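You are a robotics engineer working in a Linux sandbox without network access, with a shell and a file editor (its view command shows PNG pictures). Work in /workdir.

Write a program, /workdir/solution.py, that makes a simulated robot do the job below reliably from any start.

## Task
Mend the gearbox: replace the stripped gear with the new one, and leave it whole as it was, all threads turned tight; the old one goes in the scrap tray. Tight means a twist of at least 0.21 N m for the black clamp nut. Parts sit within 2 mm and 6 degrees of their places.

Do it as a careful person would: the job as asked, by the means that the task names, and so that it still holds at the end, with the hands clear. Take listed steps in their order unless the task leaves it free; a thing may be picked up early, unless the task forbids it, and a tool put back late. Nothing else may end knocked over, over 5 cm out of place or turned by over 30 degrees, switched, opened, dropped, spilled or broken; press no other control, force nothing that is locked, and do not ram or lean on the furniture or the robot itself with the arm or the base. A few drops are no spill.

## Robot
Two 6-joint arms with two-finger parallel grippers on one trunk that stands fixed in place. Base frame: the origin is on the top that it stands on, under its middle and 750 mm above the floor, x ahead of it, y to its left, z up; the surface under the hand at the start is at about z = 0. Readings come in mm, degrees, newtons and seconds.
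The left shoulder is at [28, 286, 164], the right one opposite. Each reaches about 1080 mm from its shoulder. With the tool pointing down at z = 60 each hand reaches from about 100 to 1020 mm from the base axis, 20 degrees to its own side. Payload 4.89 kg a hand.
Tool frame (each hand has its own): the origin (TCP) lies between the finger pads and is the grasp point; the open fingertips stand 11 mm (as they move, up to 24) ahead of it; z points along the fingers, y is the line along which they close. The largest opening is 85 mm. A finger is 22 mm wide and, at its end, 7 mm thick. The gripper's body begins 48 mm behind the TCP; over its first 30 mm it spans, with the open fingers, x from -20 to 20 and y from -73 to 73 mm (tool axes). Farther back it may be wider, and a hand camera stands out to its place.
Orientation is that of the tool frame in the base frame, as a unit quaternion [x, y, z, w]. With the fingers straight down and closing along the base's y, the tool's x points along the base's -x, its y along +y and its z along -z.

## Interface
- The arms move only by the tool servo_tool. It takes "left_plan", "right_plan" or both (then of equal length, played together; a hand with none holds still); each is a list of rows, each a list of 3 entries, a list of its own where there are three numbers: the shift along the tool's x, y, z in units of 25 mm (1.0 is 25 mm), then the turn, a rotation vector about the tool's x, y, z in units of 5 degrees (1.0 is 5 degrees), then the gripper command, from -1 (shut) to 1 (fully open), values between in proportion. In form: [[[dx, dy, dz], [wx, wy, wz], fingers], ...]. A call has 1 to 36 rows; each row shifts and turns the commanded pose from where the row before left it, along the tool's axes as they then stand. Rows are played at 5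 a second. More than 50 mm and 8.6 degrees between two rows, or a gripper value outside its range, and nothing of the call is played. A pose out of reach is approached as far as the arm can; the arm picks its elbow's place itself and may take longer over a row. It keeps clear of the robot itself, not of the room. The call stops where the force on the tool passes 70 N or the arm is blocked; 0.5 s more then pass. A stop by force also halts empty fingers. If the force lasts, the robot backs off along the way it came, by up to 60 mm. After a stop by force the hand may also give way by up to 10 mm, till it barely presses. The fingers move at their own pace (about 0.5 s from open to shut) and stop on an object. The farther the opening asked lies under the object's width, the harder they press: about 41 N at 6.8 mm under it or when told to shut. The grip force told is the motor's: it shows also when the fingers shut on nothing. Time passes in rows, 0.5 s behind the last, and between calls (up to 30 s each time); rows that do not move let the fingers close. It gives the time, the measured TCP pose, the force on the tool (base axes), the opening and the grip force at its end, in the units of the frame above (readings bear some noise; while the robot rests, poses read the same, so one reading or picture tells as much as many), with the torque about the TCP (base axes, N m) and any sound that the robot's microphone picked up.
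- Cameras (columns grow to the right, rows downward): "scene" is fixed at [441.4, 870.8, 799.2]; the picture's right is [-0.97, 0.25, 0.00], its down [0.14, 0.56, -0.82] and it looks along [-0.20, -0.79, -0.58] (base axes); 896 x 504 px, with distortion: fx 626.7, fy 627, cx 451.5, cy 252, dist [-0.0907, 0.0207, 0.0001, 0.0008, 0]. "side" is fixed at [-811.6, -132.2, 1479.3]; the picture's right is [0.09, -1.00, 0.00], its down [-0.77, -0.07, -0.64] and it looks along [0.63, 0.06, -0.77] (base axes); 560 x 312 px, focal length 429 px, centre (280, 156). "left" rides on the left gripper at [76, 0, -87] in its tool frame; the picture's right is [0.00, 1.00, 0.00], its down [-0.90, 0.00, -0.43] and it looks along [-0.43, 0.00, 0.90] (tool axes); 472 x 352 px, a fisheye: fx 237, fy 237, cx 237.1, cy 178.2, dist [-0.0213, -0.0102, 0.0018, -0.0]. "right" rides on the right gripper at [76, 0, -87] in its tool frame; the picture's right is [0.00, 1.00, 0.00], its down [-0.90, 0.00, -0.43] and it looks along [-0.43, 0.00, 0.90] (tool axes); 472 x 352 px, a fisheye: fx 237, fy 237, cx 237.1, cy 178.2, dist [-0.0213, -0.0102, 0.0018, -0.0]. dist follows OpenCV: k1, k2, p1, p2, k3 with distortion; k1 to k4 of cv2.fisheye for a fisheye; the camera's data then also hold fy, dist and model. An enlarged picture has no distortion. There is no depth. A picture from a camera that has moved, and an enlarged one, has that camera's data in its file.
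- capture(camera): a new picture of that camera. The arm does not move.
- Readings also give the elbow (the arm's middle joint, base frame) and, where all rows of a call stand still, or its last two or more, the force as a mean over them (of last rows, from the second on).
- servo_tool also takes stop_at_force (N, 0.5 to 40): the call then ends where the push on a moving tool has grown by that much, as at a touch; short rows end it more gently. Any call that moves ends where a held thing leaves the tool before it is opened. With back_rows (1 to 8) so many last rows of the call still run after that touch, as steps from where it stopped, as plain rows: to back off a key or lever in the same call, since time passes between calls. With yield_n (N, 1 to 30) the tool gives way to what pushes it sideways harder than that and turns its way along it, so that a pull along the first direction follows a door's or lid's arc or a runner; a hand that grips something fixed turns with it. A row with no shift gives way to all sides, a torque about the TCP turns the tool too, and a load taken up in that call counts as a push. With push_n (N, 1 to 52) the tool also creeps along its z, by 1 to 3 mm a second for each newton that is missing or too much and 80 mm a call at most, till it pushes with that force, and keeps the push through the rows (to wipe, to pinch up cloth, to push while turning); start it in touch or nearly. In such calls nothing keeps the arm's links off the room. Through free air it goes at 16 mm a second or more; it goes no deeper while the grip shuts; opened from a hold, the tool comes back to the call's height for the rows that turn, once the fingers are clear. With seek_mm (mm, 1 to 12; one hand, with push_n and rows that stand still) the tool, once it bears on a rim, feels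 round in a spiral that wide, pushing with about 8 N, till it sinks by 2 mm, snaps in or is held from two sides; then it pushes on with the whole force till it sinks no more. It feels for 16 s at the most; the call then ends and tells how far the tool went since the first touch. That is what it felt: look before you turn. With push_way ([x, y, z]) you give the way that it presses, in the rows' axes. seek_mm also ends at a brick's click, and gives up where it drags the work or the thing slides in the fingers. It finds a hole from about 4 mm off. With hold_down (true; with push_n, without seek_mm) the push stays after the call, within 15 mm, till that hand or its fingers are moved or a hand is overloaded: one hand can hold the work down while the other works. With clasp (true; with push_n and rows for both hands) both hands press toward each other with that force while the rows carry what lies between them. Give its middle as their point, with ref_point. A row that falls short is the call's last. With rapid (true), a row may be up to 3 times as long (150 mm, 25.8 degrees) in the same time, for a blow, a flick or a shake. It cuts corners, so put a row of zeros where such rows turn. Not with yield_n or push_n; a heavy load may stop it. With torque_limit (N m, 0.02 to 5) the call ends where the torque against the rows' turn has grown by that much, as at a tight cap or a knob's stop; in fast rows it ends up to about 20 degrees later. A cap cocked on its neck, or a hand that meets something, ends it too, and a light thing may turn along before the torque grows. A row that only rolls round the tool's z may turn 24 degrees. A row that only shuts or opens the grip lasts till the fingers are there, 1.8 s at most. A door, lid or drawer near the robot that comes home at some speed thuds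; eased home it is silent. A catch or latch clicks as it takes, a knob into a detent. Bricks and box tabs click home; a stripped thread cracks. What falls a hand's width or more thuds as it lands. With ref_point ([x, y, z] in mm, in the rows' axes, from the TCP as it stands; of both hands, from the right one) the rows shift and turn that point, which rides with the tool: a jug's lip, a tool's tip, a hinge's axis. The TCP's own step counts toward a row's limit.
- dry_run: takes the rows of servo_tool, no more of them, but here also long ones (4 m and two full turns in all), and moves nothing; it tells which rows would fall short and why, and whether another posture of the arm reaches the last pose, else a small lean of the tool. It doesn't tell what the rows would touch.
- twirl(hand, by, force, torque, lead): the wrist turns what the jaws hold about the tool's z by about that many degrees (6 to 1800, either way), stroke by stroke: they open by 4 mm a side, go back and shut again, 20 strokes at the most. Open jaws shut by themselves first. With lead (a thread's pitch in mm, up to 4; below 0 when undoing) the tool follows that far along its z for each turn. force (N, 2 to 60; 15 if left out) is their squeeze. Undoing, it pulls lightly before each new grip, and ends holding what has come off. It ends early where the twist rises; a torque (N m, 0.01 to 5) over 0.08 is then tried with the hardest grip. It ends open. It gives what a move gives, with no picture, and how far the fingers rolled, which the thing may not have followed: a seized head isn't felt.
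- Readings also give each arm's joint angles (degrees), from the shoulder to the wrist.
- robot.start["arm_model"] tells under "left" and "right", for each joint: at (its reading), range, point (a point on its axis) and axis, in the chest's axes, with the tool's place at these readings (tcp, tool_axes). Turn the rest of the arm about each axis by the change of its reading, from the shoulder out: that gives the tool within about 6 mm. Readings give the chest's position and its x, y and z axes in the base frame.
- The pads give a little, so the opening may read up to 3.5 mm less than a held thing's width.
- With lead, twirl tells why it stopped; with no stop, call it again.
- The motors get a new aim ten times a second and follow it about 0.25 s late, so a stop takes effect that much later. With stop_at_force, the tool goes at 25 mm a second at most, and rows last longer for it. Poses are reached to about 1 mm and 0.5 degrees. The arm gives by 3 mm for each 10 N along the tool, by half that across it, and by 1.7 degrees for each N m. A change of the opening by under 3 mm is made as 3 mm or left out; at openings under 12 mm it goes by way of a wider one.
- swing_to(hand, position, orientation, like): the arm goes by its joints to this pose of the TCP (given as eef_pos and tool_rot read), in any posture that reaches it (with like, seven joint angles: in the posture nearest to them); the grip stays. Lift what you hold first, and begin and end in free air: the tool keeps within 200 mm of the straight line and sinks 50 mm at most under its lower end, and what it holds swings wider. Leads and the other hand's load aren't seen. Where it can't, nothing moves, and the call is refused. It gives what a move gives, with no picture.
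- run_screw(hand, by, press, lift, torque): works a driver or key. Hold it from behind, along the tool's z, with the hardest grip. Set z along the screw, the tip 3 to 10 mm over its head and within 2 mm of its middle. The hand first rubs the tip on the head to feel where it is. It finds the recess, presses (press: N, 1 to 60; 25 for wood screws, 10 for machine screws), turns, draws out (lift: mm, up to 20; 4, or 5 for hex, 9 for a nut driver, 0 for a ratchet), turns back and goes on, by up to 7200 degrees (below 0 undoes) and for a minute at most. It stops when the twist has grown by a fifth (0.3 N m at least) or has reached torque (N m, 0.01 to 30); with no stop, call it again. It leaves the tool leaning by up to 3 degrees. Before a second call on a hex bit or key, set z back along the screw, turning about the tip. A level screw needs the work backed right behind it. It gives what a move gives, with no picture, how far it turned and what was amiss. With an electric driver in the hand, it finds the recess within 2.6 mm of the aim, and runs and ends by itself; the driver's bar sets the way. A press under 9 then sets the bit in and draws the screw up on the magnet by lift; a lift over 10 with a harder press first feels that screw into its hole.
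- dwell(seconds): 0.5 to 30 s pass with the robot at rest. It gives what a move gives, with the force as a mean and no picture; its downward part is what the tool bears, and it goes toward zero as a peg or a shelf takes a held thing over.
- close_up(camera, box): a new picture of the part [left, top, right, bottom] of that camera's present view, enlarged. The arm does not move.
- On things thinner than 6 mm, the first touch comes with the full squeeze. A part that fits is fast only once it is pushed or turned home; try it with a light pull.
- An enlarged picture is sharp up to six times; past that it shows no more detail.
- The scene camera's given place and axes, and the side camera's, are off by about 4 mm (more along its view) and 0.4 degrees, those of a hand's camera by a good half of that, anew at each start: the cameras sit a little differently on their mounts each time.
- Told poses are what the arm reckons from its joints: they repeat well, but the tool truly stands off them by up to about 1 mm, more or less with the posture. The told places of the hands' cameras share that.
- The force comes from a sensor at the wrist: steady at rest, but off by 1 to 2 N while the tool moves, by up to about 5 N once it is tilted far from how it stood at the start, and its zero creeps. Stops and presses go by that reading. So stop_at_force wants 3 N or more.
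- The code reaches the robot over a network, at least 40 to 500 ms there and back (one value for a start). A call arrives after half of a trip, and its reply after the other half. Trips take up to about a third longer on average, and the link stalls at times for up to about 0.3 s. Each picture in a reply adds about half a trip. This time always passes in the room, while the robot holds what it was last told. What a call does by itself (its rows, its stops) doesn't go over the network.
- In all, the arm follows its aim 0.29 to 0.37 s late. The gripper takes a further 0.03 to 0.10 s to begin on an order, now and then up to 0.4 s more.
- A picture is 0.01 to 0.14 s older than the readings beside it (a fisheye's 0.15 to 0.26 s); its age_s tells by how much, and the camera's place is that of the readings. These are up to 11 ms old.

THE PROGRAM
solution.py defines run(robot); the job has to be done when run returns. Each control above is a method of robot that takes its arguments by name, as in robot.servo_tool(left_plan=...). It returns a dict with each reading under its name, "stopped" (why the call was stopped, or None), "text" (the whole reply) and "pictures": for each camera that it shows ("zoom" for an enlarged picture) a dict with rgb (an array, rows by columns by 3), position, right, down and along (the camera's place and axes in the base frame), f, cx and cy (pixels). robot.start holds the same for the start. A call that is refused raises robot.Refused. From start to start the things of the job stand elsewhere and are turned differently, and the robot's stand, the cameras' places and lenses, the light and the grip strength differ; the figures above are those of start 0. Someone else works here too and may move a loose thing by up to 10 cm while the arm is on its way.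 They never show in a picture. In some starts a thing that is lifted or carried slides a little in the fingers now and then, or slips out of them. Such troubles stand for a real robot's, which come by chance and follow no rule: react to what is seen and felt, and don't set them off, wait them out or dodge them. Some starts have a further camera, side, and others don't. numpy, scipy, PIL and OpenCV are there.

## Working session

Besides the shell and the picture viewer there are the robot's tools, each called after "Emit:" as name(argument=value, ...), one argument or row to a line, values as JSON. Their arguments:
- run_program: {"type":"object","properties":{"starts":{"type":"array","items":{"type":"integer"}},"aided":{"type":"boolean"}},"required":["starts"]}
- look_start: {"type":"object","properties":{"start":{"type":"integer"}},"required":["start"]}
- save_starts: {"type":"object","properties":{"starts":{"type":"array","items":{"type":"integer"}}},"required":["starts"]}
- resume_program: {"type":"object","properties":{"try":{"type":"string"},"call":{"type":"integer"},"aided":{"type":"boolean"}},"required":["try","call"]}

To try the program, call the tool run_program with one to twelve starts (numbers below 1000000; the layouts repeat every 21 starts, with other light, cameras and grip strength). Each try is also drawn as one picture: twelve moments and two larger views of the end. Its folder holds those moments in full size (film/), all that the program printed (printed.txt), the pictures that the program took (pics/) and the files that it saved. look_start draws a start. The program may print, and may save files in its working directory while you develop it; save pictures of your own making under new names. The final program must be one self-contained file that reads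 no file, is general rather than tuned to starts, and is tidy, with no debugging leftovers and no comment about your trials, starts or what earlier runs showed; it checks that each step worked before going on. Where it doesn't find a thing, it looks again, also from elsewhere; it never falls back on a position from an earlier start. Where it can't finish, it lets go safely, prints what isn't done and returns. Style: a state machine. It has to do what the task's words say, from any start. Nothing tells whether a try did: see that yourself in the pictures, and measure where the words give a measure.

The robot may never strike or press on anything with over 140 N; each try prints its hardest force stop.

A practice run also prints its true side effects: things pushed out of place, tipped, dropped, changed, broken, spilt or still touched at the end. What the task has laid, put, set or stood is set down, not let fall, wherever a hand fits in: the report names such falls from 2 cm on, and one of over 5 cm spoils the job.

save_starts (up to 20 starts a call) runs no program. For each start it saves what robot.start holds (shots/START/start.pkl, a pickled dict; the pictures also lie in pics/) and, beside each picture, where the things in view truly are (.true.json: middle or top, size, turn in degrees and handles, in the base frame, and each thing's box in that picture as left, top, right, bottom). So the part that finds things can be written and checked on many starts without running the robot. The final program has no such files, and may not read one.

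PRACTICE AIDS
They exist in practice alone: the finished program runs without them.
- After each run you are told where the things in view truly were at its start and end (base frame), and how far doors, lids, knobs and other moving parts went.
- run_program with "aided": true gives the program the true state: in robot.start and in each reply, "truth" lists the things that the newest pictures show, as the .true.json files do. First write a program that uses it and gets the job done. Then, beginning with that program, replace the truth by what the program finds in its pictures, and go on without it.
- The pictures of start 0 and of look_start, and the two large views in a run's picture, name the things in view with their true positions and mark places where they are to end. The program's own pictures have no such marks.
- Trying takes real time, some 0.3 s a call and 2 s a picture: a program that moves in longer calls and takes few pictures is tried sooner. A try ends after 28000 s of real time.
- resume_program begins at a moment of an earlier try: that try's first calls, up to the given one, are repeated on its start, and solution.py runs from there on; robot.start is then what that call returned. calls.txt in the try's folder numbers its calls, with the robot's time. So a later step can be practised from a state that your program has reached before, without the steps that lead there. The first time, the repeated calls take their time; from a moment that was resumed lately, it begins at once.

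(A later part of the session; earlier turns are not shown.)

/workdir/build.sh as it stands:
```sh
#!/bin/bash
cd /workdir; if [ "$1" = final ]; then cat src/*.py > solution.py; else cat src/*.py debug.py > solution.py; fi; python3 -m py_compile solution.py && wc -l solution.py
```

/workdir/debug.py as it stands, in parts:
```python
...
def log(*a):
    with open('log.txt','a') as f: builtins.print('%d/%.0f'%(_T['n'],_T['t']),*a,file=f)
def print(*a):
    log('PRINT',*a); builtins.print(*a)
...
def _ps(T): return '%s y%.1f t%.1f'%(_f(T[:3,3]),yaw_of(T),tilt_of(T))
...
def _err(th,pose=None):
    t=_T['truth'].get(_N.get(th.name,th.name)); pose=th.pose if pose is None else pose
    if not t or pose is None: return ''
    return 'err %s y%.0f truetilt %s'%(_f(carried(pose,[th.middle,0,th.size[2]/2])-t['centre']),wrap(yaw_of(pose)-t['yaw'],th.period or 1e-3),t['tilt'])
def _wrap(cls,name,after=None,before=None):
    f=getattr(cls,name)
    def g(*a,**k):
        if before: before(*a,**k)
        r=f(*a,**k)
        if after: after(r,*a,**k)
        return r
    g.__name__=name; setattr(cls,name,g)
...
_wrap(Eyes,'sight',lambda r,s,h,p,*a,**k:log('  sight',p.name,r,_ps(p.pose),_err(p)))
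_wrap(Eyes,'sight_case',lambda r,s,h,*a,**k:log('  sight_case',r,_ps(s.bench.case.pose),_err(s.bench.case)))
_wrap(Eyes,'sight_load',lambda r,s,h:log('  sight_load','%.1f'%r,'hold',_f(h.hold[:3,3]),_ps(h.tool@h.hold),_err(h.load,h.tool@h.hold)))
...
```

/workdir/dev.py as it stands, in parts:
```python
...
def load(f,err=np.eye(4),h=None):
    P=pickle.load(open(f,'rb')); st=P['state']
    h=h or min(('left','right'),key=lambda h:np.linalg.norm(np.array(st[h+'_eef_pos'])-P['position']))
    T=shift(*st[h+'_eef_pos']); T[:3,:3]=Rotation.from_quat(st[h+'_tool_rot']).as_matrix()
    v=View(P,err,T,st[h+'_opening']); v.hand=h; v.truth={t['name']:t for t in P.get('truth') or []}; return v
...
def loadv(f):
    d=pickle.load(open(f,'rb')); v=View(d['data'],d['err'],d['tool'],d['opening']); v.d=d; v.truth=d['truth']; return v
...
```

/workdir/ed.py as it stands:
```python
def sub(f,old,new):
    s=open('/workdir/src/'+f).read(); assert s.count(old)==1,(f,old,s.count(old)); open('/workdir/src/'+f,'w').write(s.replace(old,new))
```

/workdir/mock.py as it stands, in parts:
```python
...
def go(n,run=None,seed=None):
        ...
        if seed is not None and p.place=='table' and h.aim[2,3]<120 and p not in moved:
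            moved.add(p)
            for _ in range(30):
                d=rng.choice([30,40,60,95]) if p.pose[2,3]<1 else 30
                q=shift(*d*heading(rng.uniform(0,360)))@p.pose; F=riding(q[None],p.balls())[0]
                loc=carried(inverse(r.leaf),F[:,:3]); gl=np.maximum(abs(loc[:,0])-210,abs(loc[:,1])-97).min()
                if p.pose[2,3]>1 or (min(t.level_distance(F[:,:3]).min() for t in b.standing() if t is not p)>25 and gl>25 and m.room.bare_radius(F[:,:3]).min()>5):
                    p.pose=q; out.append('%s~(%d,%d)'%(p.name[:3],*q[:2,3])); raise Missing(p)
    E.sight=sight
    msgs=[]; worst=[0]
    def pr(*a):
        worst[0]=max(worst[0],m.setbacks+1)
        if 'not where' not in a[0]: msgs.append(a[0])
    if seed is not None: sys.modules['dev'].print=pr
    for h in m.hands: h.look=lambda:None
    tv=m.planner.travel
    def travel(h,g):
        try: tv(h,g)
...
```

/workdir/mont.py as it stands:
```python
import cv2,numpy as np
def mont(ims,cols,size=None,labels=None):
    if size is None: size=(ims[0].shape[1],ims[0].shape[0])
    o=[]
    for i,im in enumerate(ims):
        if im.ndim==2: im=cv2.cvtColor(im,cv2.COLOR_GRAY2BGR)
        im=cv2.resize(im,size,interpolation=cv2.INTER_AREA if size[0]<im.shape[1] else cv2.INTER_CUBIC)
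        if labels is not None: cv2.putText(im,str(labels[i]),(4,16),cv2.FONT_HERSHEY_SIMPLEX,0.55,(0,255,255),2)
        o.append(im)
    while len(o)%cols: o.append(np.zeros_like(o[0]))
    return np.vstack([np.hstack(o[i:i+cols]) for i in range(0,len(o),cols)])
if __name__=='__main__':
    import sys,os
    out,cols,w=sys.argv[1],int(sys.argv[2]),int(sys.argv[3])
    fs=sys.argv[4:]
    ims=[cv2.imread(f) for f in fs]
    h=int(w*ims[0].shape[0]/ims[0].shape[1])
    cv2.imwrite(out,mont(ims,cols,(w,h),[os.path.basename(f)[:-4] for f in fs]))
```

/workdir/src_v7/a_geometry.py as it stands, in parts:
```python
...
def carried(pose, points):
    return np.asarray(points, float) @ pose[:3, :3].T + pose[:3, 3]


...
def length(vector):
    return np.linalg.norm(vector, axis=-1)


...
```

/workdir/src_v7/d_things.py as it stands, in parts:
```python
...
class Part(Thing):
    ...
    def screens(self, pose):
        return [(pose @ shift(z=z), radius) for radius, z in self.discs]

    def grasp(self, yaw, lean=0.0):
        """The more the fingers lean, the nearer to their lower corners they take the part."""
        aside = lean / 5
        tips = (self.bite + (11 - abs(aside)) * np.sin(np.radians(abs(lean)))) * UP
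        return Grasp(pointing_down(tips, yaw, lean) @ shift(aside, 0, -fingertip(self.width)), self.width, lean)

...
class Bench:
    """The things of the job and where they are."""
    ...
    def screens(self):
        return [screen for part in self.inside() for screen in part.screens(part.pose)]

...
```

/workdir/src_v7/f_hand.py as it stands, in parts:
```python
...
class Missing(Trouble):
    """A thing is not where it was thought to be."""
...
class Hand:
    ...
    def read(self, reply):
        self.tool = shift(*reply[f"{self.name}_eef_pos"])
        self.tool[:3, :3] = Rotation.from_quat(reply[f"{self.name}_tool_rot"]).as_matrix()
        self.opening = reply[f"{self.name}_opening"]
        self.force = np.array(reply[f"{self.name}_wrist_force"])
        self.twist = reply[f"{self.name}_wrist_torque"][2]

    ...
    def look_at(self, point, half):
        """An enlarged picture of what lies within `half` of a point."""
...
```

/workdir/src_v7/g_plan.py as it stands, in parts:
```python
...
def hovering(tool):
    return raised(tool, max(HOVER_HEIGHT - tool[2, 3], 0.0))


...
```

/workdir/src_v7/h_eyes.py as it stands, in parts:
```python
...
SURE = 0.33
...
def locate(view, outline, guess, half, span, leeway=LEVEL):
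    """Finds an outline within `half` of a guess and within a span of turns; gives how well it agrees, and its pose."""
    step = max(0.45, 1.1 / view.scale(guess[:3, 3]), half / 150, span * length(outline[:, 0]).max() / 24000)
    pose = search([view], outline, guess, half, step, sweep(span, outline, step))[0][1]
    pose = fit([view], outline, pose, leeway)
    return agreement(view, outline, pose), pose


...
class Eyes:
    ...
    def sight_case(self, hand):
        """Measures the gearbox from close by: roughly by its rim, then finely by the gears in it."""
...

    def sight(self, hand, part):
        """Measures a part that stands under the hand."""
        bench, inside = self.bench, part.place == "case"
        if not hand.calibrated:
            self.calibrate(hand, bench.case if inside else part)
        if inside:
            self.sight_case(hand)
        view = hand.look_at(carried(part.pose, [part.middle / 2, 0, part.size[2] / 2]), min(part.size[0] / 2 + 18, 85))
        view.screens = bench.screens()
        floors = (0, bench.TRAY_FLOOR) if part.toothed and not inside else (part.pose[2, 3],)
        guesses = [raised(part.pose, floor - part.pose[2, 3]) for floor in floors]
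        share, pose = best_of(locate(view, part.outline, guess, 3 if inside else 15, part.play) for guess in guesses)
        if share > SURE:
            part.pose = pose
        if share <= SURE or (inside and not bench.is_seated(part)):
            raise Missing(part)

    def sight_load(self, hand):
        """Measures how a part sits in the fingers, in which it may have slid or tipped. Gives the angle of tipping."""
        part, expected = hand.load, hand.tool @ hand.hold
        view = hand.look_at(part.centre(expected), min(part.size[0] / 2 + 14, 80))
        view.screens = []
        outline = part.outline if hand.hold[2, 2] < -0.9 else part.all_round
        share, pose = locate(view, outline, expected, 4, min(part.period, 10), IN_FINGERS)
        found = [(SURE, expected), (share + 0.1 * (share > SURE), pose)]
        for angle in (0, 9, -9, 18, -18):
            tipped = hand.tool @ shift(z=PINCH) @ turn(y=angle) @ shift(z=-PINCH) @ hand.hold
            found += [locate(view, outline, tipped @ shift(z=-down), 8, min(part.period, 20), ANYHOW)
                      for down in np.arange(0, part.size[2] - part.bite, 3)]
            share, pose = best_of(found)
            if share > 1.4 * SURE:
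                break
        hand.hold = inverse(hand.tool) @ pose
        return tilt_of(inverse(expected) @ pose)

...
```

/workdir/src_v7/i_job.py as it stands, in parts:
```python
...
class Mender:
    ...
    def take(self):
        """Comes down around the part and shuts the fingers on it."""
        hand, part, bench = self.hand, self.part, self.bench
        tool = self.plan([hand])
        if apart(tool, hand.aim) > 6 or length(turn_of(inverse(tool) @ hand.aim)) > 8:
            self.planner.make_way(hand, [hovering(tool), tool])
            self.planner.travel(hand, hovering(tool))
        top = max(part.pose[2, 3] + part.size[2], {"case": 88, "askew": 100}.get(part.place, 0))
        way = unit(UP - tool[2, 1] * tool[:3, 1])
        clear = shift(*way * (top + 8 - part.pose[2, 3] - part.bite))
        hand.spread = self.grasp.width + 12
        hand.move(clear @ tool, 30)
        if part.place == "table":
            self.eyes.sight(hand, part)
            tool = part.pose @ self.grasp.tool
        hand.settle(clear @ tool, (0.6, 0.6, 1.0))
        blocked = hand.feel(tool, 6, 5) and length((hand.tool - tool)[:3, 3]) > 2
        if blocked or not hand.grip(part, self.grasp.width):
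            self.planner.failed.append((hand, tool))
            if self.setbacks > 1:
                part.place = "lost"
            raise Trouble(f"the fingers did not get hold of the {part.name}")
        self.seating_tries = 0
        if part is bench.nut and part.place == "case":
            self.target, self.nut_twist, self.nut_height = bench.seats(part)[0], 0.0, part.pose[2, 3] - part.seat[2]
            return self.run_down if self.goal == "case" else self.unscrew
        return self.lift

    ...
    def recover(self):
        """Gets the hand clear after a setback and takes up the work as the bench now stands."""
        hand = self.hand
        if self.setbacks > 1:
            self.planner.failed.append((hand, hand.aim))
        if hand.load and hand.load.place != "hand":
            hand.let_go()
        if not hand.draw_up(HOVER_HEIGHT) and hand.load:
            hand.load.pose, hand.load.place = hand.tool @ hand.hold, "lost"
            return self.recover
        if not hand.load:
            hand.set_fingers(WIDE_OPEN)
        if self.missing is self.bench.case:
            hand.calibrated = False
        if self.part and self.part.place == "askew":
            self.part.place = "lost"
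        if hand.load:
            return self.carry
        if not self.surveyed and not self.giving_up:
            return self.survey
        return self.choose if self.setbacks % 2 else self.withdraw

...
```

```bash
cd /workdir && cat src/f_hand.py && cat src/d_things.py
```

```text
# ---------------------------------------------------------------------------------------------- hands

WIDE_OPEN, SHUT = 85.0, 0.0
PINCH = 18.0  # how far ahead of the TCP the pads bear on a held part


class Trouble(Exception):
    """A step did not go as planned."""


class Missing(Trouble):
    """A thing is not where it was thought to be."""

    def __init__(self, thing):
        super().__init__(f"the {thing.name} is not where it was expected")
        self.thing = thing


def between(start, goal, pace=45.0, roll=0.0, count=None):
    """Poses a row apart from start to goal. Of the ways round the tool's axis it takes the one nearest to roll."""
    tilt = turn_of(tipping(start[:3, 2], goal[:3, 2]))
    twist = roll + wrap(yaw_of(inverse(turn(*tilt) @ start) @ goal) - roll)
    way = goal[:3, 3] - start[:3, 3]
    count = count or int(max(length(way) / pace, np.hypot(length(tilt), twist) / 8.3)) + 1
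    facing_only = shift(*-start[:3, 3]) @ start
    return [shift(*start[:3, 3] + share * way) @ turn(*share * tilt) @ facing_only @ turn(z=share * twist)
            for share in np.arange(1, count + 1) / count]


def subdivided(start, track, pace):
    return [pose for before, after in zip([start, *track], track) for pose in between(before, after, pace)]


def raised(pose, by):
    return shift(z=by) @ pose


def finger_balls(opening):
    return np.vstack([rod([0, side * (opening / 2 + 12), -40], [0, side * opening / 2, fingertip(opening) - 11], 11, 4)
                      for side in (1, -1)])


def finger_room(tool, width, points):
    """How far points stay from fingers that come down on something this wide."""
    x, y, z = carried(inverse(tool), points).T
    behind = fingertip(width) - z
    return np.max([np.abs(x) - 11, np.abs(y) - width / 2 - 14 - 0.3 * behind, -behind], 0).min()


class Hand:
    """One arm with its gripper and camera. `aim` is the commanded pose of the tool and `tool` the measured one."""

    def __init__(self, robot, name):
        self.robot, self.name, self.side = robot, name, 1 if name == "left" else -1
        self.read(robot.start)
        self.aim, self.spread = self.tool, min(self.opening, WIDE_OPEN)
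        self.load = self.hold = None
        self.mount_error, self.calibrated = np.eye(4), False
        self.lens = self.view_of(robot.start["pictures"][name])

    def read(self, reply):
        self.tool = shift(*reply[f"{self.name}_eef_pos"])
        self.tool[:3, :3] = Rotation.from_quat(reply[f"{self.name}_tool_rot"]).as_matrix()
        self.opening = reply[f"{self.name}_opening"]
        self.force = np.array(reply[f"{self.name}_wrist_force"])
        self.twist = reply[f"{self.name}_wrist_torque"][2]

    @property
    def holds_by_foot(self):
        return self.hold[2, 2] > 0

    def posture(self, tool=None):
        return Posture(self.side, (self.aim if tool is None else tool)[None])

    def roll_between(self, start, end):
        return (self.posture(end).roll - self.posture(start).roll)[0]

    def through(self, *corners):
        """A track from the aim that rests for a row at each corner, and does not roll the wrist past its end."""
        track = [self.aim]
        for corner in corners:
            if not np.allclose(corner, track[-1], atol=0.01):
                track += between(track[-1], corner, roll=self.roll_between(track[-1], corner)) + [corner]
        return track[1:-1] or [corners[-1]]

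    def rows(self, track):
        steps = [inverse(before) @ after for before, after in zip([self.aim, *track], track)]
        fingers = min(self.spread / WIDE_OPEN * 2 - 1, 1.0)
        return {f"{self.name}_plan": [[np.round(step[:3, 3] / 25, 6).tolist(), np.round(turn_of(step) / 5, 6).tolist(),
                                       fingers] for step in steps]}

    def can_follow(self, track):
        sparse = track[::-(len(track) // 36 + 1)][::-1]
        return "fall short" not in self.robot.dry_run(**self.rows(sparse))["text"]

    def follow(self, track, **options):
        """Plays a track of poses, one to a row. Tells whether the call was stopped on the way."""
        for first in range(0, len(track), 36):
            start, rows = self.aim, track[first:first + 36]
            reply = self.robot.servo_tool(**self.rows(rows), **options)
            self.read(reply)
            stopped = reply["stopped"] or "out of reach" in reply["text"]
            self.aim = self.tool if stopped or "push_n" in options else rows[-1]
            if "row's line" in (reply["stopped"] or ""):
                self.aim = min(subdivided(start, rows, 0.2), key=lambda pose: length(pose[:3, 3] - self.tool[:3, 3]))
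            if self.load and self.spread == SHUT and self.opening < 3:
                self.lose_load(start)
            if stopped:
                return True
        return False

    def retrace(self, track):
        """Goes a few rows back along a track on which it was stopped."""
        nearest = np.argmin([length((pose - self.aim)[:3, 3]) + length(turn_of(inverse(pose) @ self.aim))
                             for pose in track])
        self.follow(track[max(nearest - 3, 0):max(nearest, 1)][::-1])

    def lose_load(self, start):
        """Notes that the held part has fallen, a little way back from where the hand has stopped."""
        part, back = self.load, (start - self.tool)[:3, 3]
        point = (self.tool @ self.hold)[:3, 3] + unit(back) * min(length(back) / 2, 50)
        part.pose, part.place, self.load = shift(*point[:2]), "lost", None
        raise Trouble(f"the {part.name} slipped out of the fingers")

    def grip(self, part, width):
        """Shuts the fingers on a part; opens them again if what they close on is not as wide as it should be."""
        self.set_fingers(SHUT)
        if abs(self.opening - width) > 3:
            self.set_fingers(max(self.opening, width) + 12)
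            return False
        self.load, self.hold = part, inverse(self.tool) @ part.pose
        self.hold[1, 3] = 0
        return True

    def let_go(self):
        self.set_fingers(self.opening + 12)
        self.load = None

    def go(self, track):
        if self.follow(track + track[-1:]):
            raise Trouble(f"the {self.name} arm was stopped on its way")

    def move(self, goal, pace=45.0):
        self.go(between(self.aim, goal, pace))

    def feel(self, goal, force, pace=2.0):
        """Moves until something resists; tells whether it did."""
        return self.follow(between(self.aim, goal, pace) + [goal], stop_at_force=force)

    def press(self, track, force, **options):
        self.follow(track, push_n=force, push_way=np.round(-self.aim[2, :3], 4).tolist(), **options)

    def roll(self, angle, advance=0.0, **options):
        count = int(abs(angle) / 23.5) + 1
        shares = np.arange(1, count + 1) / count
        return self.follow([self.aim @ upright(share * advance * UP, share * angle) for share in shares], **options)

    def draw_up(self, height):
        """Rises gently to a height; where something catches, eases off and wiggles. Tells whether it got there."""
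        for wiggle in (2, -4, 4, -2):
            if self.aim[2, 3] > height - 1 or not self.feel(raised(self.aim, height - self.aim[2, 3]), 5, 5):
                return True
            for _ in range(5):
                if self.force[2] < -4.5:
                    self.move(raised(self.aim, -2))
            self.roll(wiggle)
        return False

    def set_fingers(self, spread):
        self.spread = spread
        self.follow([self.aim])

    def settle(self, goal, within=(0.25, 0.25, 1.0)):
        """Brings the tool in free air closer to a nearby goal than the arm's least step, by small detours."""
        for _ in range(5):
            off, turned = self.tool[:3, 3] - self.aim[:3, 3], turn_of(inverse(self.aim) @ self.tool)
            self.aim = shift(*off - off.clip(-0.3, 0.3)) @ self.aim @ turn(*turned - turned.clip(-0.2, 0.2))
            miss = self.tool[:3, 3] - goal[:3, 3]
            wide = np.abs(miss) > within
            if not wide.any() and length(turn_of(inverse(goal) @ self.tool)) < 0.5:
                return
            self.go(between(self.aim, shift(*-2 * np.sign(miss) * wide) @ goal) + [goal])

    def tips(self):
        """The fingers and their load, as balls in the tool frame."""
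        if not self.load:
            return finger_balls(self.spread)
        return np.vstack([finger_balls(self.opening), riding(self.hold[None], self.load.balls())[0]])

    def body(self, tools=None):
        """The whole arm as balls, at its aim or at each of several tool poses."""
        tools = self.aim[None] if tools is None else tools
        return np.hstack([Posture(self.side, tools).whole, riding(tools, self.tips())])

    def view_of(self, picture):
        view = View(picture, self.mount_error, self.tool, self.opening)
        view.screens = self.load.screens(self.tool @ self.hold) if self.load else []
        return view

    def look(self):
        return self.view_of(self.robot.capture(camera=self.name)["pictures"][self.name])

    def look_at(self, point, half):
        """An enlarged picture of what lies within `half` of a point."""
        local = carried(inverse(self.lens.told) @ self.lens.tool @ inverse(self.tool), point)
        size = np.array(self.lens.rgb.shape[1::-1])
        reach = int(np.clip(self.lens.data["f"] * np.arctan(half / length(local)), 30, size[1] / 2))
        centre = np.clip(self.lens.pixels(local), reach, size - reach).astype(int)
        box = np.concatenate([centre - reach, centre + reach]).tolist()
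        return self.view_of(self.robot.close_up(camera=self.name, box=box)["pictures"]["zoom"])


# ---------------------------------------------------------------------------------------------- things

@dataclass(eq=False)
class Thing:
    """Something on the table. Its box is centred `middle` along x; discs (radius, z) hide what lies behind."""
    name: str
    size: tuple
    outline: np.ndarray = None
    discs: tuple = ()
    period: float = 360.0
    middle: float = 0.0
    pose: np.ndarray = None

    @property
    def play(self):
        """The span of turns to be searched once the pose is roughly known."""
        return self.period if self.period < 360 else 8.0

    def distance(self, points):
        """How far points lie outside the box; below zero inside."""
        local = carried(inverse(self.pose @ shift(self.middle, 0, self.size[2] / 2)), points)
        beyond = np.abs(local) - np.array(self.size) / 2
        return length(np.maximum(beyond, 0)) + np.minimum(beyond.max(-1), 0)

    def level_distance(self, points):
        return self.distance(np.asarray(points) * [1, 1, 0] + (self.pose[2, 3] + self.size[2] / 2) * UP)

    def balls(self):
        """Balls that fill the footprint, in the thing's own frame."""
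        long, wide = (np.linspace(10 - span / 2, span / 2 - 10, int(span / 20) + 1) for span in self.size[:2])
        return np.array([[self.middle + x, y, 10, 10] for x in long for y in wide])


@dataclass(eq=False)
class Grasp:
    """The tool's pose in a part's frame, and how wide the part is between the fingers."""
    tool: np.ndarray
    width: float
    lean: float


@dataclass(eq=False)
class Part(Thing):
    """A part of the gearbox. The fingers take it where it is `width` across, their tips `bite` over its foot.

    Its place is "case", "table", "scrap" or "hand" when all is well, and "lost" or "askew" when not.
    """
    rims: np.ndarray = None
    underside: np.ndarray = None
    seat: tuple = (0, 0, 0)
    width: float = 0.0
    bite: float = 0.0
    foot_width: float = 0.0
    most_lean: int = 15
    stand_off: float = 60.0
    least_likeness: float = 0.36
    grasp_yaws: tuple = tuple(range(0, 360, 30))
    seat_yaws: tuple = (0, 90, 180, 270)
    place: str = "case"
    relays: int = 0

    @property
    def toothed(self):
        return 0 < self.period < 360

    @property
    def all_round(self):
        return np.vstack([self.outline, self.underside])

    def centre(self, pose):
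        return carried(pose, self.size[2] / 2 * UP)

    def screens(self, pose):
        return [(pose @ shift(z=z), radius) for radius, z in self.discs]

    def grasp(self, yaw, lean=0.0):
        """The more the fingers lean, the nearer to their lower corners they take the part."""
        aside = lean / 5
        tips = (self.bite + (11 - abs(aside)) * np.sin(np.radians(abs(lean)))) * UP
        return Grasp(pointing_down(tips, yaw, lean) @ shift(aside, 0, -fingertip(self.width)), self.width, lean)

    def foot_grasp(self, yaw, lean):
        tips = (5 * np.sin(np.radians(abs(lean))) - 9) * UP
        tool = turn(x=180) @ pointing_down(tips, yaw, lean) @ shift(z=-fingertip(self.foot_width))
        return Grasp(tool, self.foot_width, lean)

    def grasps(self, most_lean):
        """The grasps that come from above, as the part lies now."""
        ways = list(itertools.product(self.grasp_yaws, range(-most_lean, most_lean + 1, 15)))
        grasps = [self.grasp(yaw, lean) for yaw, lean in ways]
        grasps += [self.foot_grasp(yaw, lean) for yaw, lean in ways if self.foot_width]
        return [grasp for grasp in grasps if tilt_of(self.pose @ grasp.tool) > 128]


def wheel_rims(count, top):
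    return np.vstack([circle(count, 7), circle(12, top), from_beneath(circle(count, 1))])


def wheel_underside(count):
    lower, upper = (teeth(count, z, 180 / count) for z in (0, 8))
    return np.vstack([from_beneath(np.vstack([lower, circle(4.1, 0)])), from_beside(np.vstack([lower, upper]))])


def middle_gear(name, place):
    return Part(name, (60, 60, 20.2), np.vstack([teeth(28, 8, 180 / 28), teeth(12, 20.2), circle(4.1, 20.2)]),
                discs=((29, 0), (29, 8), (13, 20.2)), period=90, rims=wheel_rims(28, 20.2),
                underside=wheel_underside(28), seat=(-16, 0, 54.3),
                width=26.6, bite=10.8, foot_width=59.3, grasp_yaws=tuple(range(15, 360, 30)), place=place)


def output_gear():
    return Part("output gear", (76, 76, 33), np.vstack([teeth(36, 8, 5), circle(11.8, 32.5), circle(4.05, 33)]),
                discs=((37, 0), (37, 8), (12, 20), (11, 32.5)), period=10, rims=wheel_rims(36, 33),
                underside=wheel_underside(36), seat=(32, 0, 65),
                width=24, bite=13, foot_width=75.3)


def clear_cover():
    boss = np.vstack([circle(18.8, 15.55), circle(12.2, 16)])
    outline = np.vstack([rectangle(156, 92, 3.7, -32, spacing=4), boss, circle(3.45, 4, -48)])
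    ring = from_beneath(np.vstack([circle(18.8, 0), circle(12.2, 0)]))
    underside = np.vstack([from_beneath(rectangle(156, 92, 0.3, -32, spacing=4)), ring])
    return Part("cover", (156, 92, 16), outline, discs=((18.5, 4), (18.5, 15.55)), middle=-32,
                rims=np.vstack([boss, from_beside(circle(19, 4)), ring]), underside=underside, seat=(32, 0, 76),
                width=38, bite=6, least_likeness=0.52, seat_yaws=(0,))


def clamp_nut():
    top, bottom, foot = circle(14.75, 25), circle(14.85, 14.8), circle(7.3, 0)
    outline = np.vstack([top, from_beside(bottom), circle(3.25, 26)])
    rims = np.vstack([from_beside(foot), from_beneath(np.vstack([circle(14.6, 14.2), foot, circle(4, 0)]))])
    underside = np.vstack([rims, from_beside(circle(14.6, 25.8)), flanks(7.3, 1, 13), flanks(14.9, 15, 25)])
    return Part("clamp nut", (30, 30, 26), outline, discs=((7, 0), (7, 7), (14.5, 14.8), (14.5, 25)), period=0,
                rims=np.vstack([outline, rims, from_beside(top)]), underside=underside, seat=(-16, 0, 80),
                width=30, bite=15, foot_width=15, most_lean=0, stand_off=0, seat_yaws=tuple(range(0, 360, 30)))


class Bench:
    """The things of the job and where they are."""
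    TRAY_FLOOR, CASE_FLOOR, THREAD = 4.0, 54.0, 5.8

    def __init__(self):
        shafts = np.vstack([circle(3.0, 67.2, -56), circle(2.0, 86.7, -16), circle(3.05, 90.1, 32), circle(9, 65, 32)])
        self.case = Thing("gearbox", (170, 104, 76), np.vstack([shafts, rectangle(147.8, 84.5, 76, corner=6)]))
        self.shafts = Thing("shafts", (56, 8, 92), shafts, middle=8)
        self.scrap = Thing("scrap tray", (150, 130, 51), rectangle(149, 129, 24))
        self.spares = Thing("spares tray", (150, 130, 41), rectangle(149, 129, 14))
        self.pinion = Part("pinion", (27, 27, 10), teeth(12, 10), ((13, 10),), period=30, seat=(-56, 0, 54.2))
        self.old = middle_gear("stripped gear", "case")
        self.new = middle_gear("new gear", "lost")
        self.output, self.cover, self.nut = output_gear(), clear_cover(), clamp_nut()
        self.parts = [self.pinion, self.old, self.new, self.output, self.cover, self.nut]
        self.case.pose = np.eye(4)
        for part in self.inside():
            part.pose = shift(*part.seat)

    def inside(self):
        return [part for part in self.parts if part.place == "case"]

    def standing(self):
        """The things whose places are known and that no hand holds."""
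        parts = [part for part in self.parts if part.place not in ("hand", "lost")]
        return [self.case, self.shafts, self.scrap, self.spares, *parts]

    def move_case(self, pose):
        for part in self.inside():
            part.pose = pose @ inverse(self.case.pose) @ part.pose
        self.case.pose = self.shafts.pose = pose

    def case_outline(self, with_gears=True):
        parts = [placed(inverse(self.case.pose) @ part.pose, part.outline) for part in self.inside()
                 if with_gears or not part.toothed]
        return np.vstack([self.case.outline, *parts])

    def case_sketch(self):
        """The gearbox as it looks from too far to make out teeth."""
        rounds = [circle(radius, part.seat[2] + z, part.seat[0]) for part in self.inside()
                  for radius, z in part.discs if z > 7]
        return np.vstack([rectangle(155, 91, 77, spacing=4), *rounds])

    def screens(self):
        return [screen for part in self.inside() for screen in part.screens(part.pose)]

    def clutter(self, part):
        """Points on all that the fingers may meet around a part."""
        floor = self.nut.seat[2] if self.cover.place == "case" else self.CASE_FLOOR
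        sheets = [grid(part.pose[:3, 3] * [1, 1, 0], 70, 5), carried(self.case.pose, grid(floor * UP, (75, 45), 5))]
        return np.vstack([sheet.reshape(-1, 3) for sheet in sheets]
                         + [carried(thing.pose, thing.outline[:, 0]) for thing in self.standing() if thing is not part])

    def is_seated(self, part):
        """Tells whether a part sits where it belongs; for the nut, anywhere on its thread will do."""
        off = inverse(self.case.pose @ shift(*part.seat)) @ part.pose
        if part is self.nut:
            return length(off[:2, 3]) < 3 and abs(off[2, 3]) < self.THREAD + 4 and tilt_of(off) < 8
        return length(off[:3, 3]) < 1.6 and tilt_of(off) < 4 and (part is not self.cover or abs(yaw_of(off)) < 2.5)

    def sort_in(self, part):
        """Works out the place of a part that was found again, and levels its pose where it stands flat."""
        x, y, z = part.pose[:3, 3]
        if self.is_seated(part):
            part.place, z = "case", np.clip(z, part.seat[2], part.seat[2] + self.THREAD * (part is self.nut))
        elif tilt_of(part.pose) * part.size[0] < 150 and z < self.TRAY_FLOOR + 2:
            in_scrap = part is self.old and self.scrap.level_distance([x, y, z]) < -10
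            sheets = [self.scrap, self.spares] + [self.cover] * (self.cover.place == "table")
            z = self.TRAY_FLOOR * any(sheet.level_distance([x, y, z]) < 0 for sheet in sheets)
            part.place = "scrap" if in_scrap else "table"
        else:
            part.place = "askew"
            return
        part.pose = upright([x, y, z], yaw_of(part.pose))

    def seats(self, part):
        """The poses in which a part sits in the case, a gear in mesh with the one that drives it."""
        phase = 0.0
        if part in (self.new, self.output):
            driver, count = (self.pinion, 28) if part is self.new else (self.new, 36)
            phase = -wrap(yaw_of(driver.pose) - yaw_of(self.case.pose), 30) * 12 / count
        return [self.case.pose @ upright(part.seat, phase + yaw) for yaw in part.seat_yaws]


def table_in(view):
    """Marks the bare table in a picture from high above: the largest smooth area of one tint near the stand."""
    def slope(image):
        return np.hypot(cv2.Sobel(image, -1, 1, 0), cv2.Sobel(image, -1, 0, 1)) / 8

    def largest(mask):
        labels = ndimage.label(ndimage.binary_opening(mask, iterations=3))[0]
        near = view.sample(np.pad(labels[1:-1, 1:-1], 1).astype(np.float32), grid([150, 0, 0], (170, 700), 10))
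        return labels == 1 + np.bincount(near.astype(int).ravel(), minlength=2)[1:].argmax()

    tone = cv2.GaussianBlur(view.tone, (0, 0), 0.9)
    light = tone.mean(2)
    tint = cv2.GaussianBlur(tone - light[..., None], (0, 0), 1.0)
    grain = np.maximum(140 / np.exp(light), 1)
    table = largest((np.hypot(slope(light), 3 * length(slope(tint)) / grain) < 0.028) & (view.rgb.max(2) > 25))
    table &= (length(tint - np.median(tint[table], 0)) < 0.13) & (light > np.median(light[table]) - 0.75)
    holes = ndimage.label(~largest(table))[0]
    return (holes == 0) | (np.bincount(holes.ravel())[holes] < 100)


class Room:
    """Where the table is bare and where the air above it is free. What has not been seen free counts as taken."""
    CELL, TALLEST, BEHIND_STAND, SHOULDER_ROOM, WALLS = 10.0, 280.0, -80.0, -120.0, (-190.0, 650.0)

    def __init__(self):
        self.floor = grid([170, 0, 0], (580, 1000), self.CELL)
        self.cells = self.floor[:, :, None] + np.arange(0, self.TALLEST + 100, self.CELL)[:, None] * UP
        self.seen_free = self.cells[..., 2] > self.TALLEST
        self.steepest = np.full(self.floor.shape[:2], np.inf)
        self.open_above = np.zeros(self.floor.shape[:2], bool)
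        self.update([])

    def add(self, view):
        table = np.pad(table_in(view)[1:-1, 1:-1], 1).astype(np.float32)
        free = view.sample(table, self.cells.reshape(len(self.cells), -1, 3)).reshape(self.seen_free.shape) > 0.5
        self.seen_free |= free
        slant = np.where(view.sees(self.floor), length((self.floor - view.eye)[..., :2]) / view.eye[2], np.inf)
        self.open_above = np.where(slant < self.steepest, free[..., 0], self.open_above)
        self.steepest = np.minimum(slant, self.steepest)

    def update(self, known):
        """Works out the distances to all that is neither free nor one of the known things."""
        harmless = np.any([self.open_above] + [thing.level_distance(self.floor) < 30 for thing in known], 0)
        taken = ~self.seen_free & ~harmless[..., None]
        edt = ndimage.distance_transform_edt
        self.distances = self.CELL * np.where(taken, 0.5 - edt(taken), edt(~taken) - 0.5)
        self.bare = self.CELL * (edt(self.seen_free[..., 0] & ~taken.any(2)) - 0.5)
        self.back, self.open_behind = self._back_limits()

    def _back_limits(self):
        """How far back the arms can go, and how far they may safely.

        A stand at the table's edge has the open room behind it. Where the table goes on, unseen things may stand on
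        it, and where it then ends all at once, a wall may close it off.
        """
        x, widths = self.floor[:, 0, 0], self.seen_free[..., 0].sum(1)
        ends = np.roll(widths, -2) - widths >= 0.52 * widths[np.abs(x) < 45].max()
        edge = x[(x < 0) & ends].max(initial=x[5]) + self.CELL
        return (edge, self.SHOULDER_ROOM) if edge < self.BEHIND_STAND else (self.WALLS[0], self.WALLS[0])

    def _look_up(self, table, points):
        index = np.moveaxis((points - self.floor[0, 0]) / self.CELL, -1, 0)[:table.ndim]
        return ndimage.map_coordinates(table, index, order=1, mode="nearest")

    def gaps(self, balls):
        return np.minimum(self._look_up(self.distances, balls[..., :3]), self.WALLS[1] - balls[..., 0]) - balls[..., 3]

    def bare_radius(self, points):
        return self._look_up(self.bare, points)
```

```bash
cd /workdir && python3 - <<'E'
from ed import sub
sub('h_eyes.py','''    def sight(self, hand, part):
        """Measures a part that stands under the hand."""''','''    def close_view(self, hand, part):
        view = hand.look_at(carried(part.pose, [part.middle / 2, 0, part.size[2] / 2]), min(part.size[0] / 2 + 18, 85))
        view.screens = self.bench.screens()
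        return view

    def sight(self, hand, part):
        """Measures a part that stands under the hand."""''')
sub('h_eyes.py','''            self.sight_case(hand)
        view = hand.look_at(carried(part.pose, [part.middle / 2, 0, part.size[2] / 2]), min(part.size[0] / 2 + 18, 85))
        view.screens = bench.screens()
''','''            self.sight_case(hand)
        view = self.close_view(hand, part)
''')
sub('h_eyes.py','''    def sight_load(self, hand):''','''    def confirm(self, hand, part):
        """Makes sure that a part still stands where it was just measured."""
        share, pose = locate(self.close_view(hand, part), part.outline, part.pose, 4, min(part.period, 8))
        if share < 0.8 * SURE:
            raise Missing(part)
        part.pose = pose

    def sight_load(self, hand):''')
sub('i_job.py','''            self.eyes.sight(hand, part)
            tool = part.pose @ self.grasp.tool''','''            self.eyes.confirm(hand, part)
            tool = part.pose @ self.grasp.tool''')
sub('i_job.py','''            self.planner.failed.append((hand, hand.aim))
        if hand.load and''','''            self.planner.failed.append((hand, hovering(hand.aim)))
        if hand.load and''')
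s=open('mock.py').read().replace("    E.sight=sight\n","    E.sight=E.confirm=sight\n"); open('mock.py','w').write(s)
s=open('debug.py').read().replace("_wrap(Eyes,'sight_case'","_wrap(Eyes,'confirm',lambda r,s,h,p,*a,**k:log('  confirm',p.name,r,_ps(p.pose),_err(p)))\n_wrap(Eyes,'sight_case'",1); open('debug.py','w').write(s)
E
./build.sh; cat mockall.sh; cat rep.py | head -40; awk 'length>120' src/*.py
```

```text
2204 solution.py
#!/bin/bash
cd /workdir; export OMP_NUM_THREADS=1 OPENBLAS_NUM_THREADS=1
timeout 570 python3 mock.py 13 12 11 10 17 0 9 1 2 3 > /tmp/m1.txt 2>&1 &
timeout 570 python3 mock.py 4 5 6 7 8 14 15 16 18 19 20 > /tmp/m2.txt 2>&1; wait; cat /tmp/m1.txt /tmp/m2.txt | uniq -c | cut -c6-230
"""rebuild a Mender from a debug run: rep(run, view number) -> m with room, things by truth, hand at that view's tool"""
from dev import *
from truth import start
class Dummy:
    class Refused(Exception): pass
    def __init__(s): s.start=start(0)
    def dry_run(s,**k): return {'text':'ok'}
N={'pinion':'brass pinion','output gear':'orange output gear','cover':'clear gearbox cover','clamp nut':'black clamp nut'}
def V(run,k): return loadv('runs/%s/v%03d.pkl'%(run.replace('_','_start'),k))
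def rep(run,k):
    m=Mender(Dummy()); b=m.bench; T={}
    for i in range(1,7): m.room.add(V(run,i))
    for i in range(1,k+1): T.update(V(run,i).truth)
    P=lambda k,z=0,c='centre':upright([*T[k][c][:2],z],T[k]['yaw'])
    b.move_case(P('gearbox case')); b.scrap.pose=P('gears scrap',0,'top')
    t0={}
    for i in range(1,9): t0.update(V(run,i).truth)
    b.spares.pose=upright([*t0['new gear']['centre'][:2],0],t0['new gear']['yaw'])
    for p in b.parts:
        t=T[N.get(p.name,p.name)]; p.pose=P(N.get(p.name,p.name),t['centre'][2]-p.size[2]/2)@shift(-p.middle); p.place='case' if t['centre'][2]>50 else 'table'
    m.planner.things=b.standing; m.room.update([b.case,b.scrap,b.spares]); m.T=T
    for h in m.hands: h.aim=h.tool=m.planner.rests(h)[0]
    return m
```

```bash
cd /workdir && cat > chk_confirm.py <<'E'
from dev import *
import pickle,glob
N={'pinion':'brass pinion','output gear':'orange output gear','cover':'clear gearbox cover','clamp nut':'black clamp nut'}
rows=[]
for f in sorted(glob.glob('runs/03[56]_start*/v*.pkl')):
    d=pickle.load(open(f,'rb'))
    if d.get('state')!='take': continue
    b=Bench()
    for t in [b.case,b.scrap,b.spares]+b.parts:
        p,pl=d['things'][t.name]; t.pose=p
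        if pl: t.place=pl
    part=[p for p in b.parts if p.name==d['part']][0]
    if part.place!='table': continue
    v=loadv(f); v.screens=b.screens()
    share,pose=locate(v,part.outline,part.pose,4,min(part.period,8))
    t=d['truth'].get(N.get(part.name,part.name))
    e0=length((carried(part.pose,[part.middle,0,0])-t['centre'])[:2]) if t else -1
    e1=length((carried(pose,[part.middle,0,0])-t['centre'])[:2]) if t else -1
    rows.append((round(share,2),part.name,round(e0,1),round(e1,1),f[5:]))
rows.sort()
print(len(rows))
for r in rows[:22]: print(r)
print(sorted(rows,key=lambda r:-(r[3] if r[0]>.26 else 0))[:5])
E
timeout 560 python3 chk_confirm.py
```

```text
136
(0.04, 'output gear', np.float64(51.1), np.float64(51.5), '035_start517/v045.pkl')
(0.04, 'output gear', np.float64(66.6), np.float64(69.0), '036_start536/v045.pkl')
(0.05, 'output gear', np.float64(63.2), np.float64(68.3), '035_start512/v045.pkl')
(0.05, 'stripped gear', np.float64(87.3), np.float64(90.7), '035_start514/v034.pkl')
(0.08, 'new gear', np.float64(29.3), np.float64(27.1), '036_start642/v070.pkl')
(0.34, 'stripped gear', np.float64(0.0), np.float64(0.9), '036_start558/v050.pkl')
(0.34, 'stripped gear', np.float64(0.2), np.float64(0.7), '036_start558/v034.pkl')
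(0.34, 'stripped gear', np.float64(0.2), np.float64(0.8), '036_start558/v074.pkl')
(0.35, 'stripped gear', np.float64(0.1), np.float64(0.8), '036_start558/v038.pkl')
(0.35, 'stripped gear', np.float64(0.3), np.float64(0.9), '036_start558/v042.pkl')
(0.36, 'stripped gear', np.float64(0.2), np.float64(0.9), '036_start558/v082.pkl')
(0.36, 'stripped gear', np.float64(0.3), np.float64(1.0), '036_start558/v058.pkl')
(0.36, 'stripped gear', np.float64(0.5), np.float64(1.2), '036_start558/v066.pkl')
(0.5, 'cover', np.float64(0.0), np.float64(0.1), '036_start642/v094.pkl')
(0.53, 'cover', np.float64(1.7), np.float64(0.9), '036_start558/v107.pkl')
(0.55, 'clamp nut', np.float64(0.6), np.float64(0.6), '036_start558/v113.pkl')
(0.55, 'cover', np.float64(0.5), np.float64(0.8), '036_start516/v064.pkl')
(0.56, 'clamp nut', np.float64(0.9), np.float64(1.1), '035_start472/v057.pkl')
(0.56, 'stripped gear', np.float64(0.6), np.float64(0.5), '035_start514/v046.pkl')
(0.56, 'stripped gear', np.float64(0.6), np.float64(0.8), '036_start538/v034.pkl')
(0.56, 'stripped gear', np.float64(0.8), np.float64(0.9), '036_start600/v034.pkl')
(0.57, 'new gear', np.float64(1.2), np.float64(2.0), '036_start558/v091.pkl')
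[(0.65, 'stripped gear', np.float64(1.5), np.float64(2.1), '035_start517/v034.pkl'), (0.57, 'new gear', np.float64(1.2), np.float64(2.0), '036_start558/v091.pkl'), (0.64, 'stripped gear', np.float64(1.1), np.float64(1.9), '035_start472/v034.pkl'), (0.78, 'output gear', np.float64(2.1), np.float64(1.9), '035_start517/v049.pkl'), (0.6, 'clamp nut', np.float64(1.6), np.float64(1.6), '035_start515/v057.pkl')]
```

```bash
cd /workdir && ./mockall.sh
```

```text
 1 13 OK t482 n219 cpu53 -190.0 24 26 50 68 15 cla:l>(450,-20) cov:l>(530,-20) out:l>(350,-60) str:l>(230,40) str:r15>s new:l>c out:l>c cov:l>c cla:l>c H123
 1 12 OK t581 n309 cpu47 -250.0 71 23 84 26 2 cla:r>(270,-60) cov:r15>(270,100) out:r15>(190,-60) str:r>(290,-140) str:l45>s new:l30>(270,-140) new:r15>c out:r15>c cov:r15>c cla:r>c H121
 1 11 OK t537 n284 cpu57 -190.0 14 22 83 60 22 cla:l>(370,240) cov:l>(230,-40) out:l>(250,-220) str:l15>s new:r>(390,340) new:l15>c out:l>c cov:l>c cla:l>c H123
 1 10 OK t492 n222 cpu53 -190.0 23 26 50 78 15 cla:l>(250,-160) cov:l>(530,20) out:l>(370,-40) str:l>(530,200) str:r15>s new:l>c out:l>c cov:l>c cla:l>c H123
 1 17 OK t401 n173 cpu33 -110.0 9 240 121 149 15 cla:l>(490,20) cov:l>(530,-60) out:l>(570,80) str:l15>s new:r15>c out:l>c cov:l>c cla:l>c H165
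 1 0 OK t486 n236 cpu57 -190.0 45 29 154 33 15 cla:r>(270,80) cov:l>(250,-160) out:l>(290,-20) str:l15>s new:r>c out:l>c cov:l>c cla:r>c H123
 1 9 OK t480 n229 cpu51 -190.0 27 33 77 37 15 cla:r>(270,360) cov:l>(270,-80) out:l>(390,300) str:l>s new:r>c out:l>c cov:l>c cla:r>c H123
 1 1 OK t445 n179 cpu40 -190.0 27 49 69 41 15 cla:r>(390,-240) cov:r>(390,-320) out:l>(190,-140) str:l15>s new:r>c out:l>c cov:r>c cla:r>c H483
 1 2 OK t413 n173 cpu45 -190.0 33 36 78 54 15 cla:r>(390,-300) cov:r>(250,380) out:r>(310,-120) str:l>s new:r>c out:r>c cov:r>c cla:r>c H123
 1 3 OK t458 n226 cpu39 -190.0 20 38 97 48 15 cla:l>(250,-220) cov:l>(270,-20) out:l>(410,280) str:l>s new:r15>c out:l>c cov:l>c cla:l>c H123
 1 4 OK t470 n223 cpu39 -190.0 20 26 108 20 15 cla:r>(270,140) cov:r>(290,-100) out:r>(190,180) str:l>s new:r>c out:r>c cov:l>c cla:r>c H123
 1 5 OK t430 n178 cpu50 -190.0 35 28 146 21 7 cla:r>(350,300) cov:l>(510,280) out:l>(230,-200) str:l>s new:r>c out:l>c cov:l>c cla:r>c H123
 1 6 OK t473 n231 cpu31 -190.0 32 28 101 40 15 cla:r>(290,400) cov:l>(410,260) out:l>(250,-120) str:l>s new:r>c out:l>c cov:l>c cla:r>c H123
 1 7 OK t437 n186 cpu52 -190.0 46 37 97 75 15 cla:l>(390,240) cov:l>(290,0) out:l>(470,340) str:l15>s new:r>(330,120) new:l>c out:l>c cov:l>c cla:l>c H123
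 1 8 OK t443 n185 cpu48 -190.0 47 4 107 65 15 cla:l>(370,180) cov:l>(230,20) out:l>(470,300) str:l15>s new:r>(310,120) new:l>c out:l>c cov:l>c cla:l>c H123
 1 14 OK t442 n212 cpu49 -190.0 29 47 104 68 15 cla:r>(270,160) cov:r>(330,-140) out:r>(330,-20) str:l>s new:r>c out:r>c cov:r>c cla:r>c H123
 1 15 OK t465 n211 cpu63 -190.0 20 45 114 23 0 cla:r>(490,-280) cov:r15>(410,-260) out:l>(230,60) str:l>s new:r15>c out:l>c cov:r15>c cla:r>c H299
 1 16 OK t427 n176 cpu43 -190.0 19 42 92 65 15 cla:r>(290,180) cov:r>(290,-100) out:l>(410,300) str:l15>s new:r>c out:l>c cov:l>c cla:r>c H123
 1 18 OK t456 n217 cpu46 -190.0 45 31 118 67 15 cla:r>(430,-260) cov:r>(310,-60) out:r>(290,60) str:l>s new:r>c out:r>c cov:r>c cla:r>c H123
 1 19 OK t448 n181 cpu35 -190.0 26 28 61 60 15 cla:r>(270,380) cov:l>(290,-120) out:l>(390,400) str:l>s new:r>c out:l>c cov:l>c cla:r>c H123
 1 20 OK t452 n194 cpu41 -190.0 37 41 80 68 15 cla:r>(530,-280) cov:r>(390,-280) out:l>(190,-140) str:l>s new:r>c out:l>c cov:r>c cla:r>c H301
```

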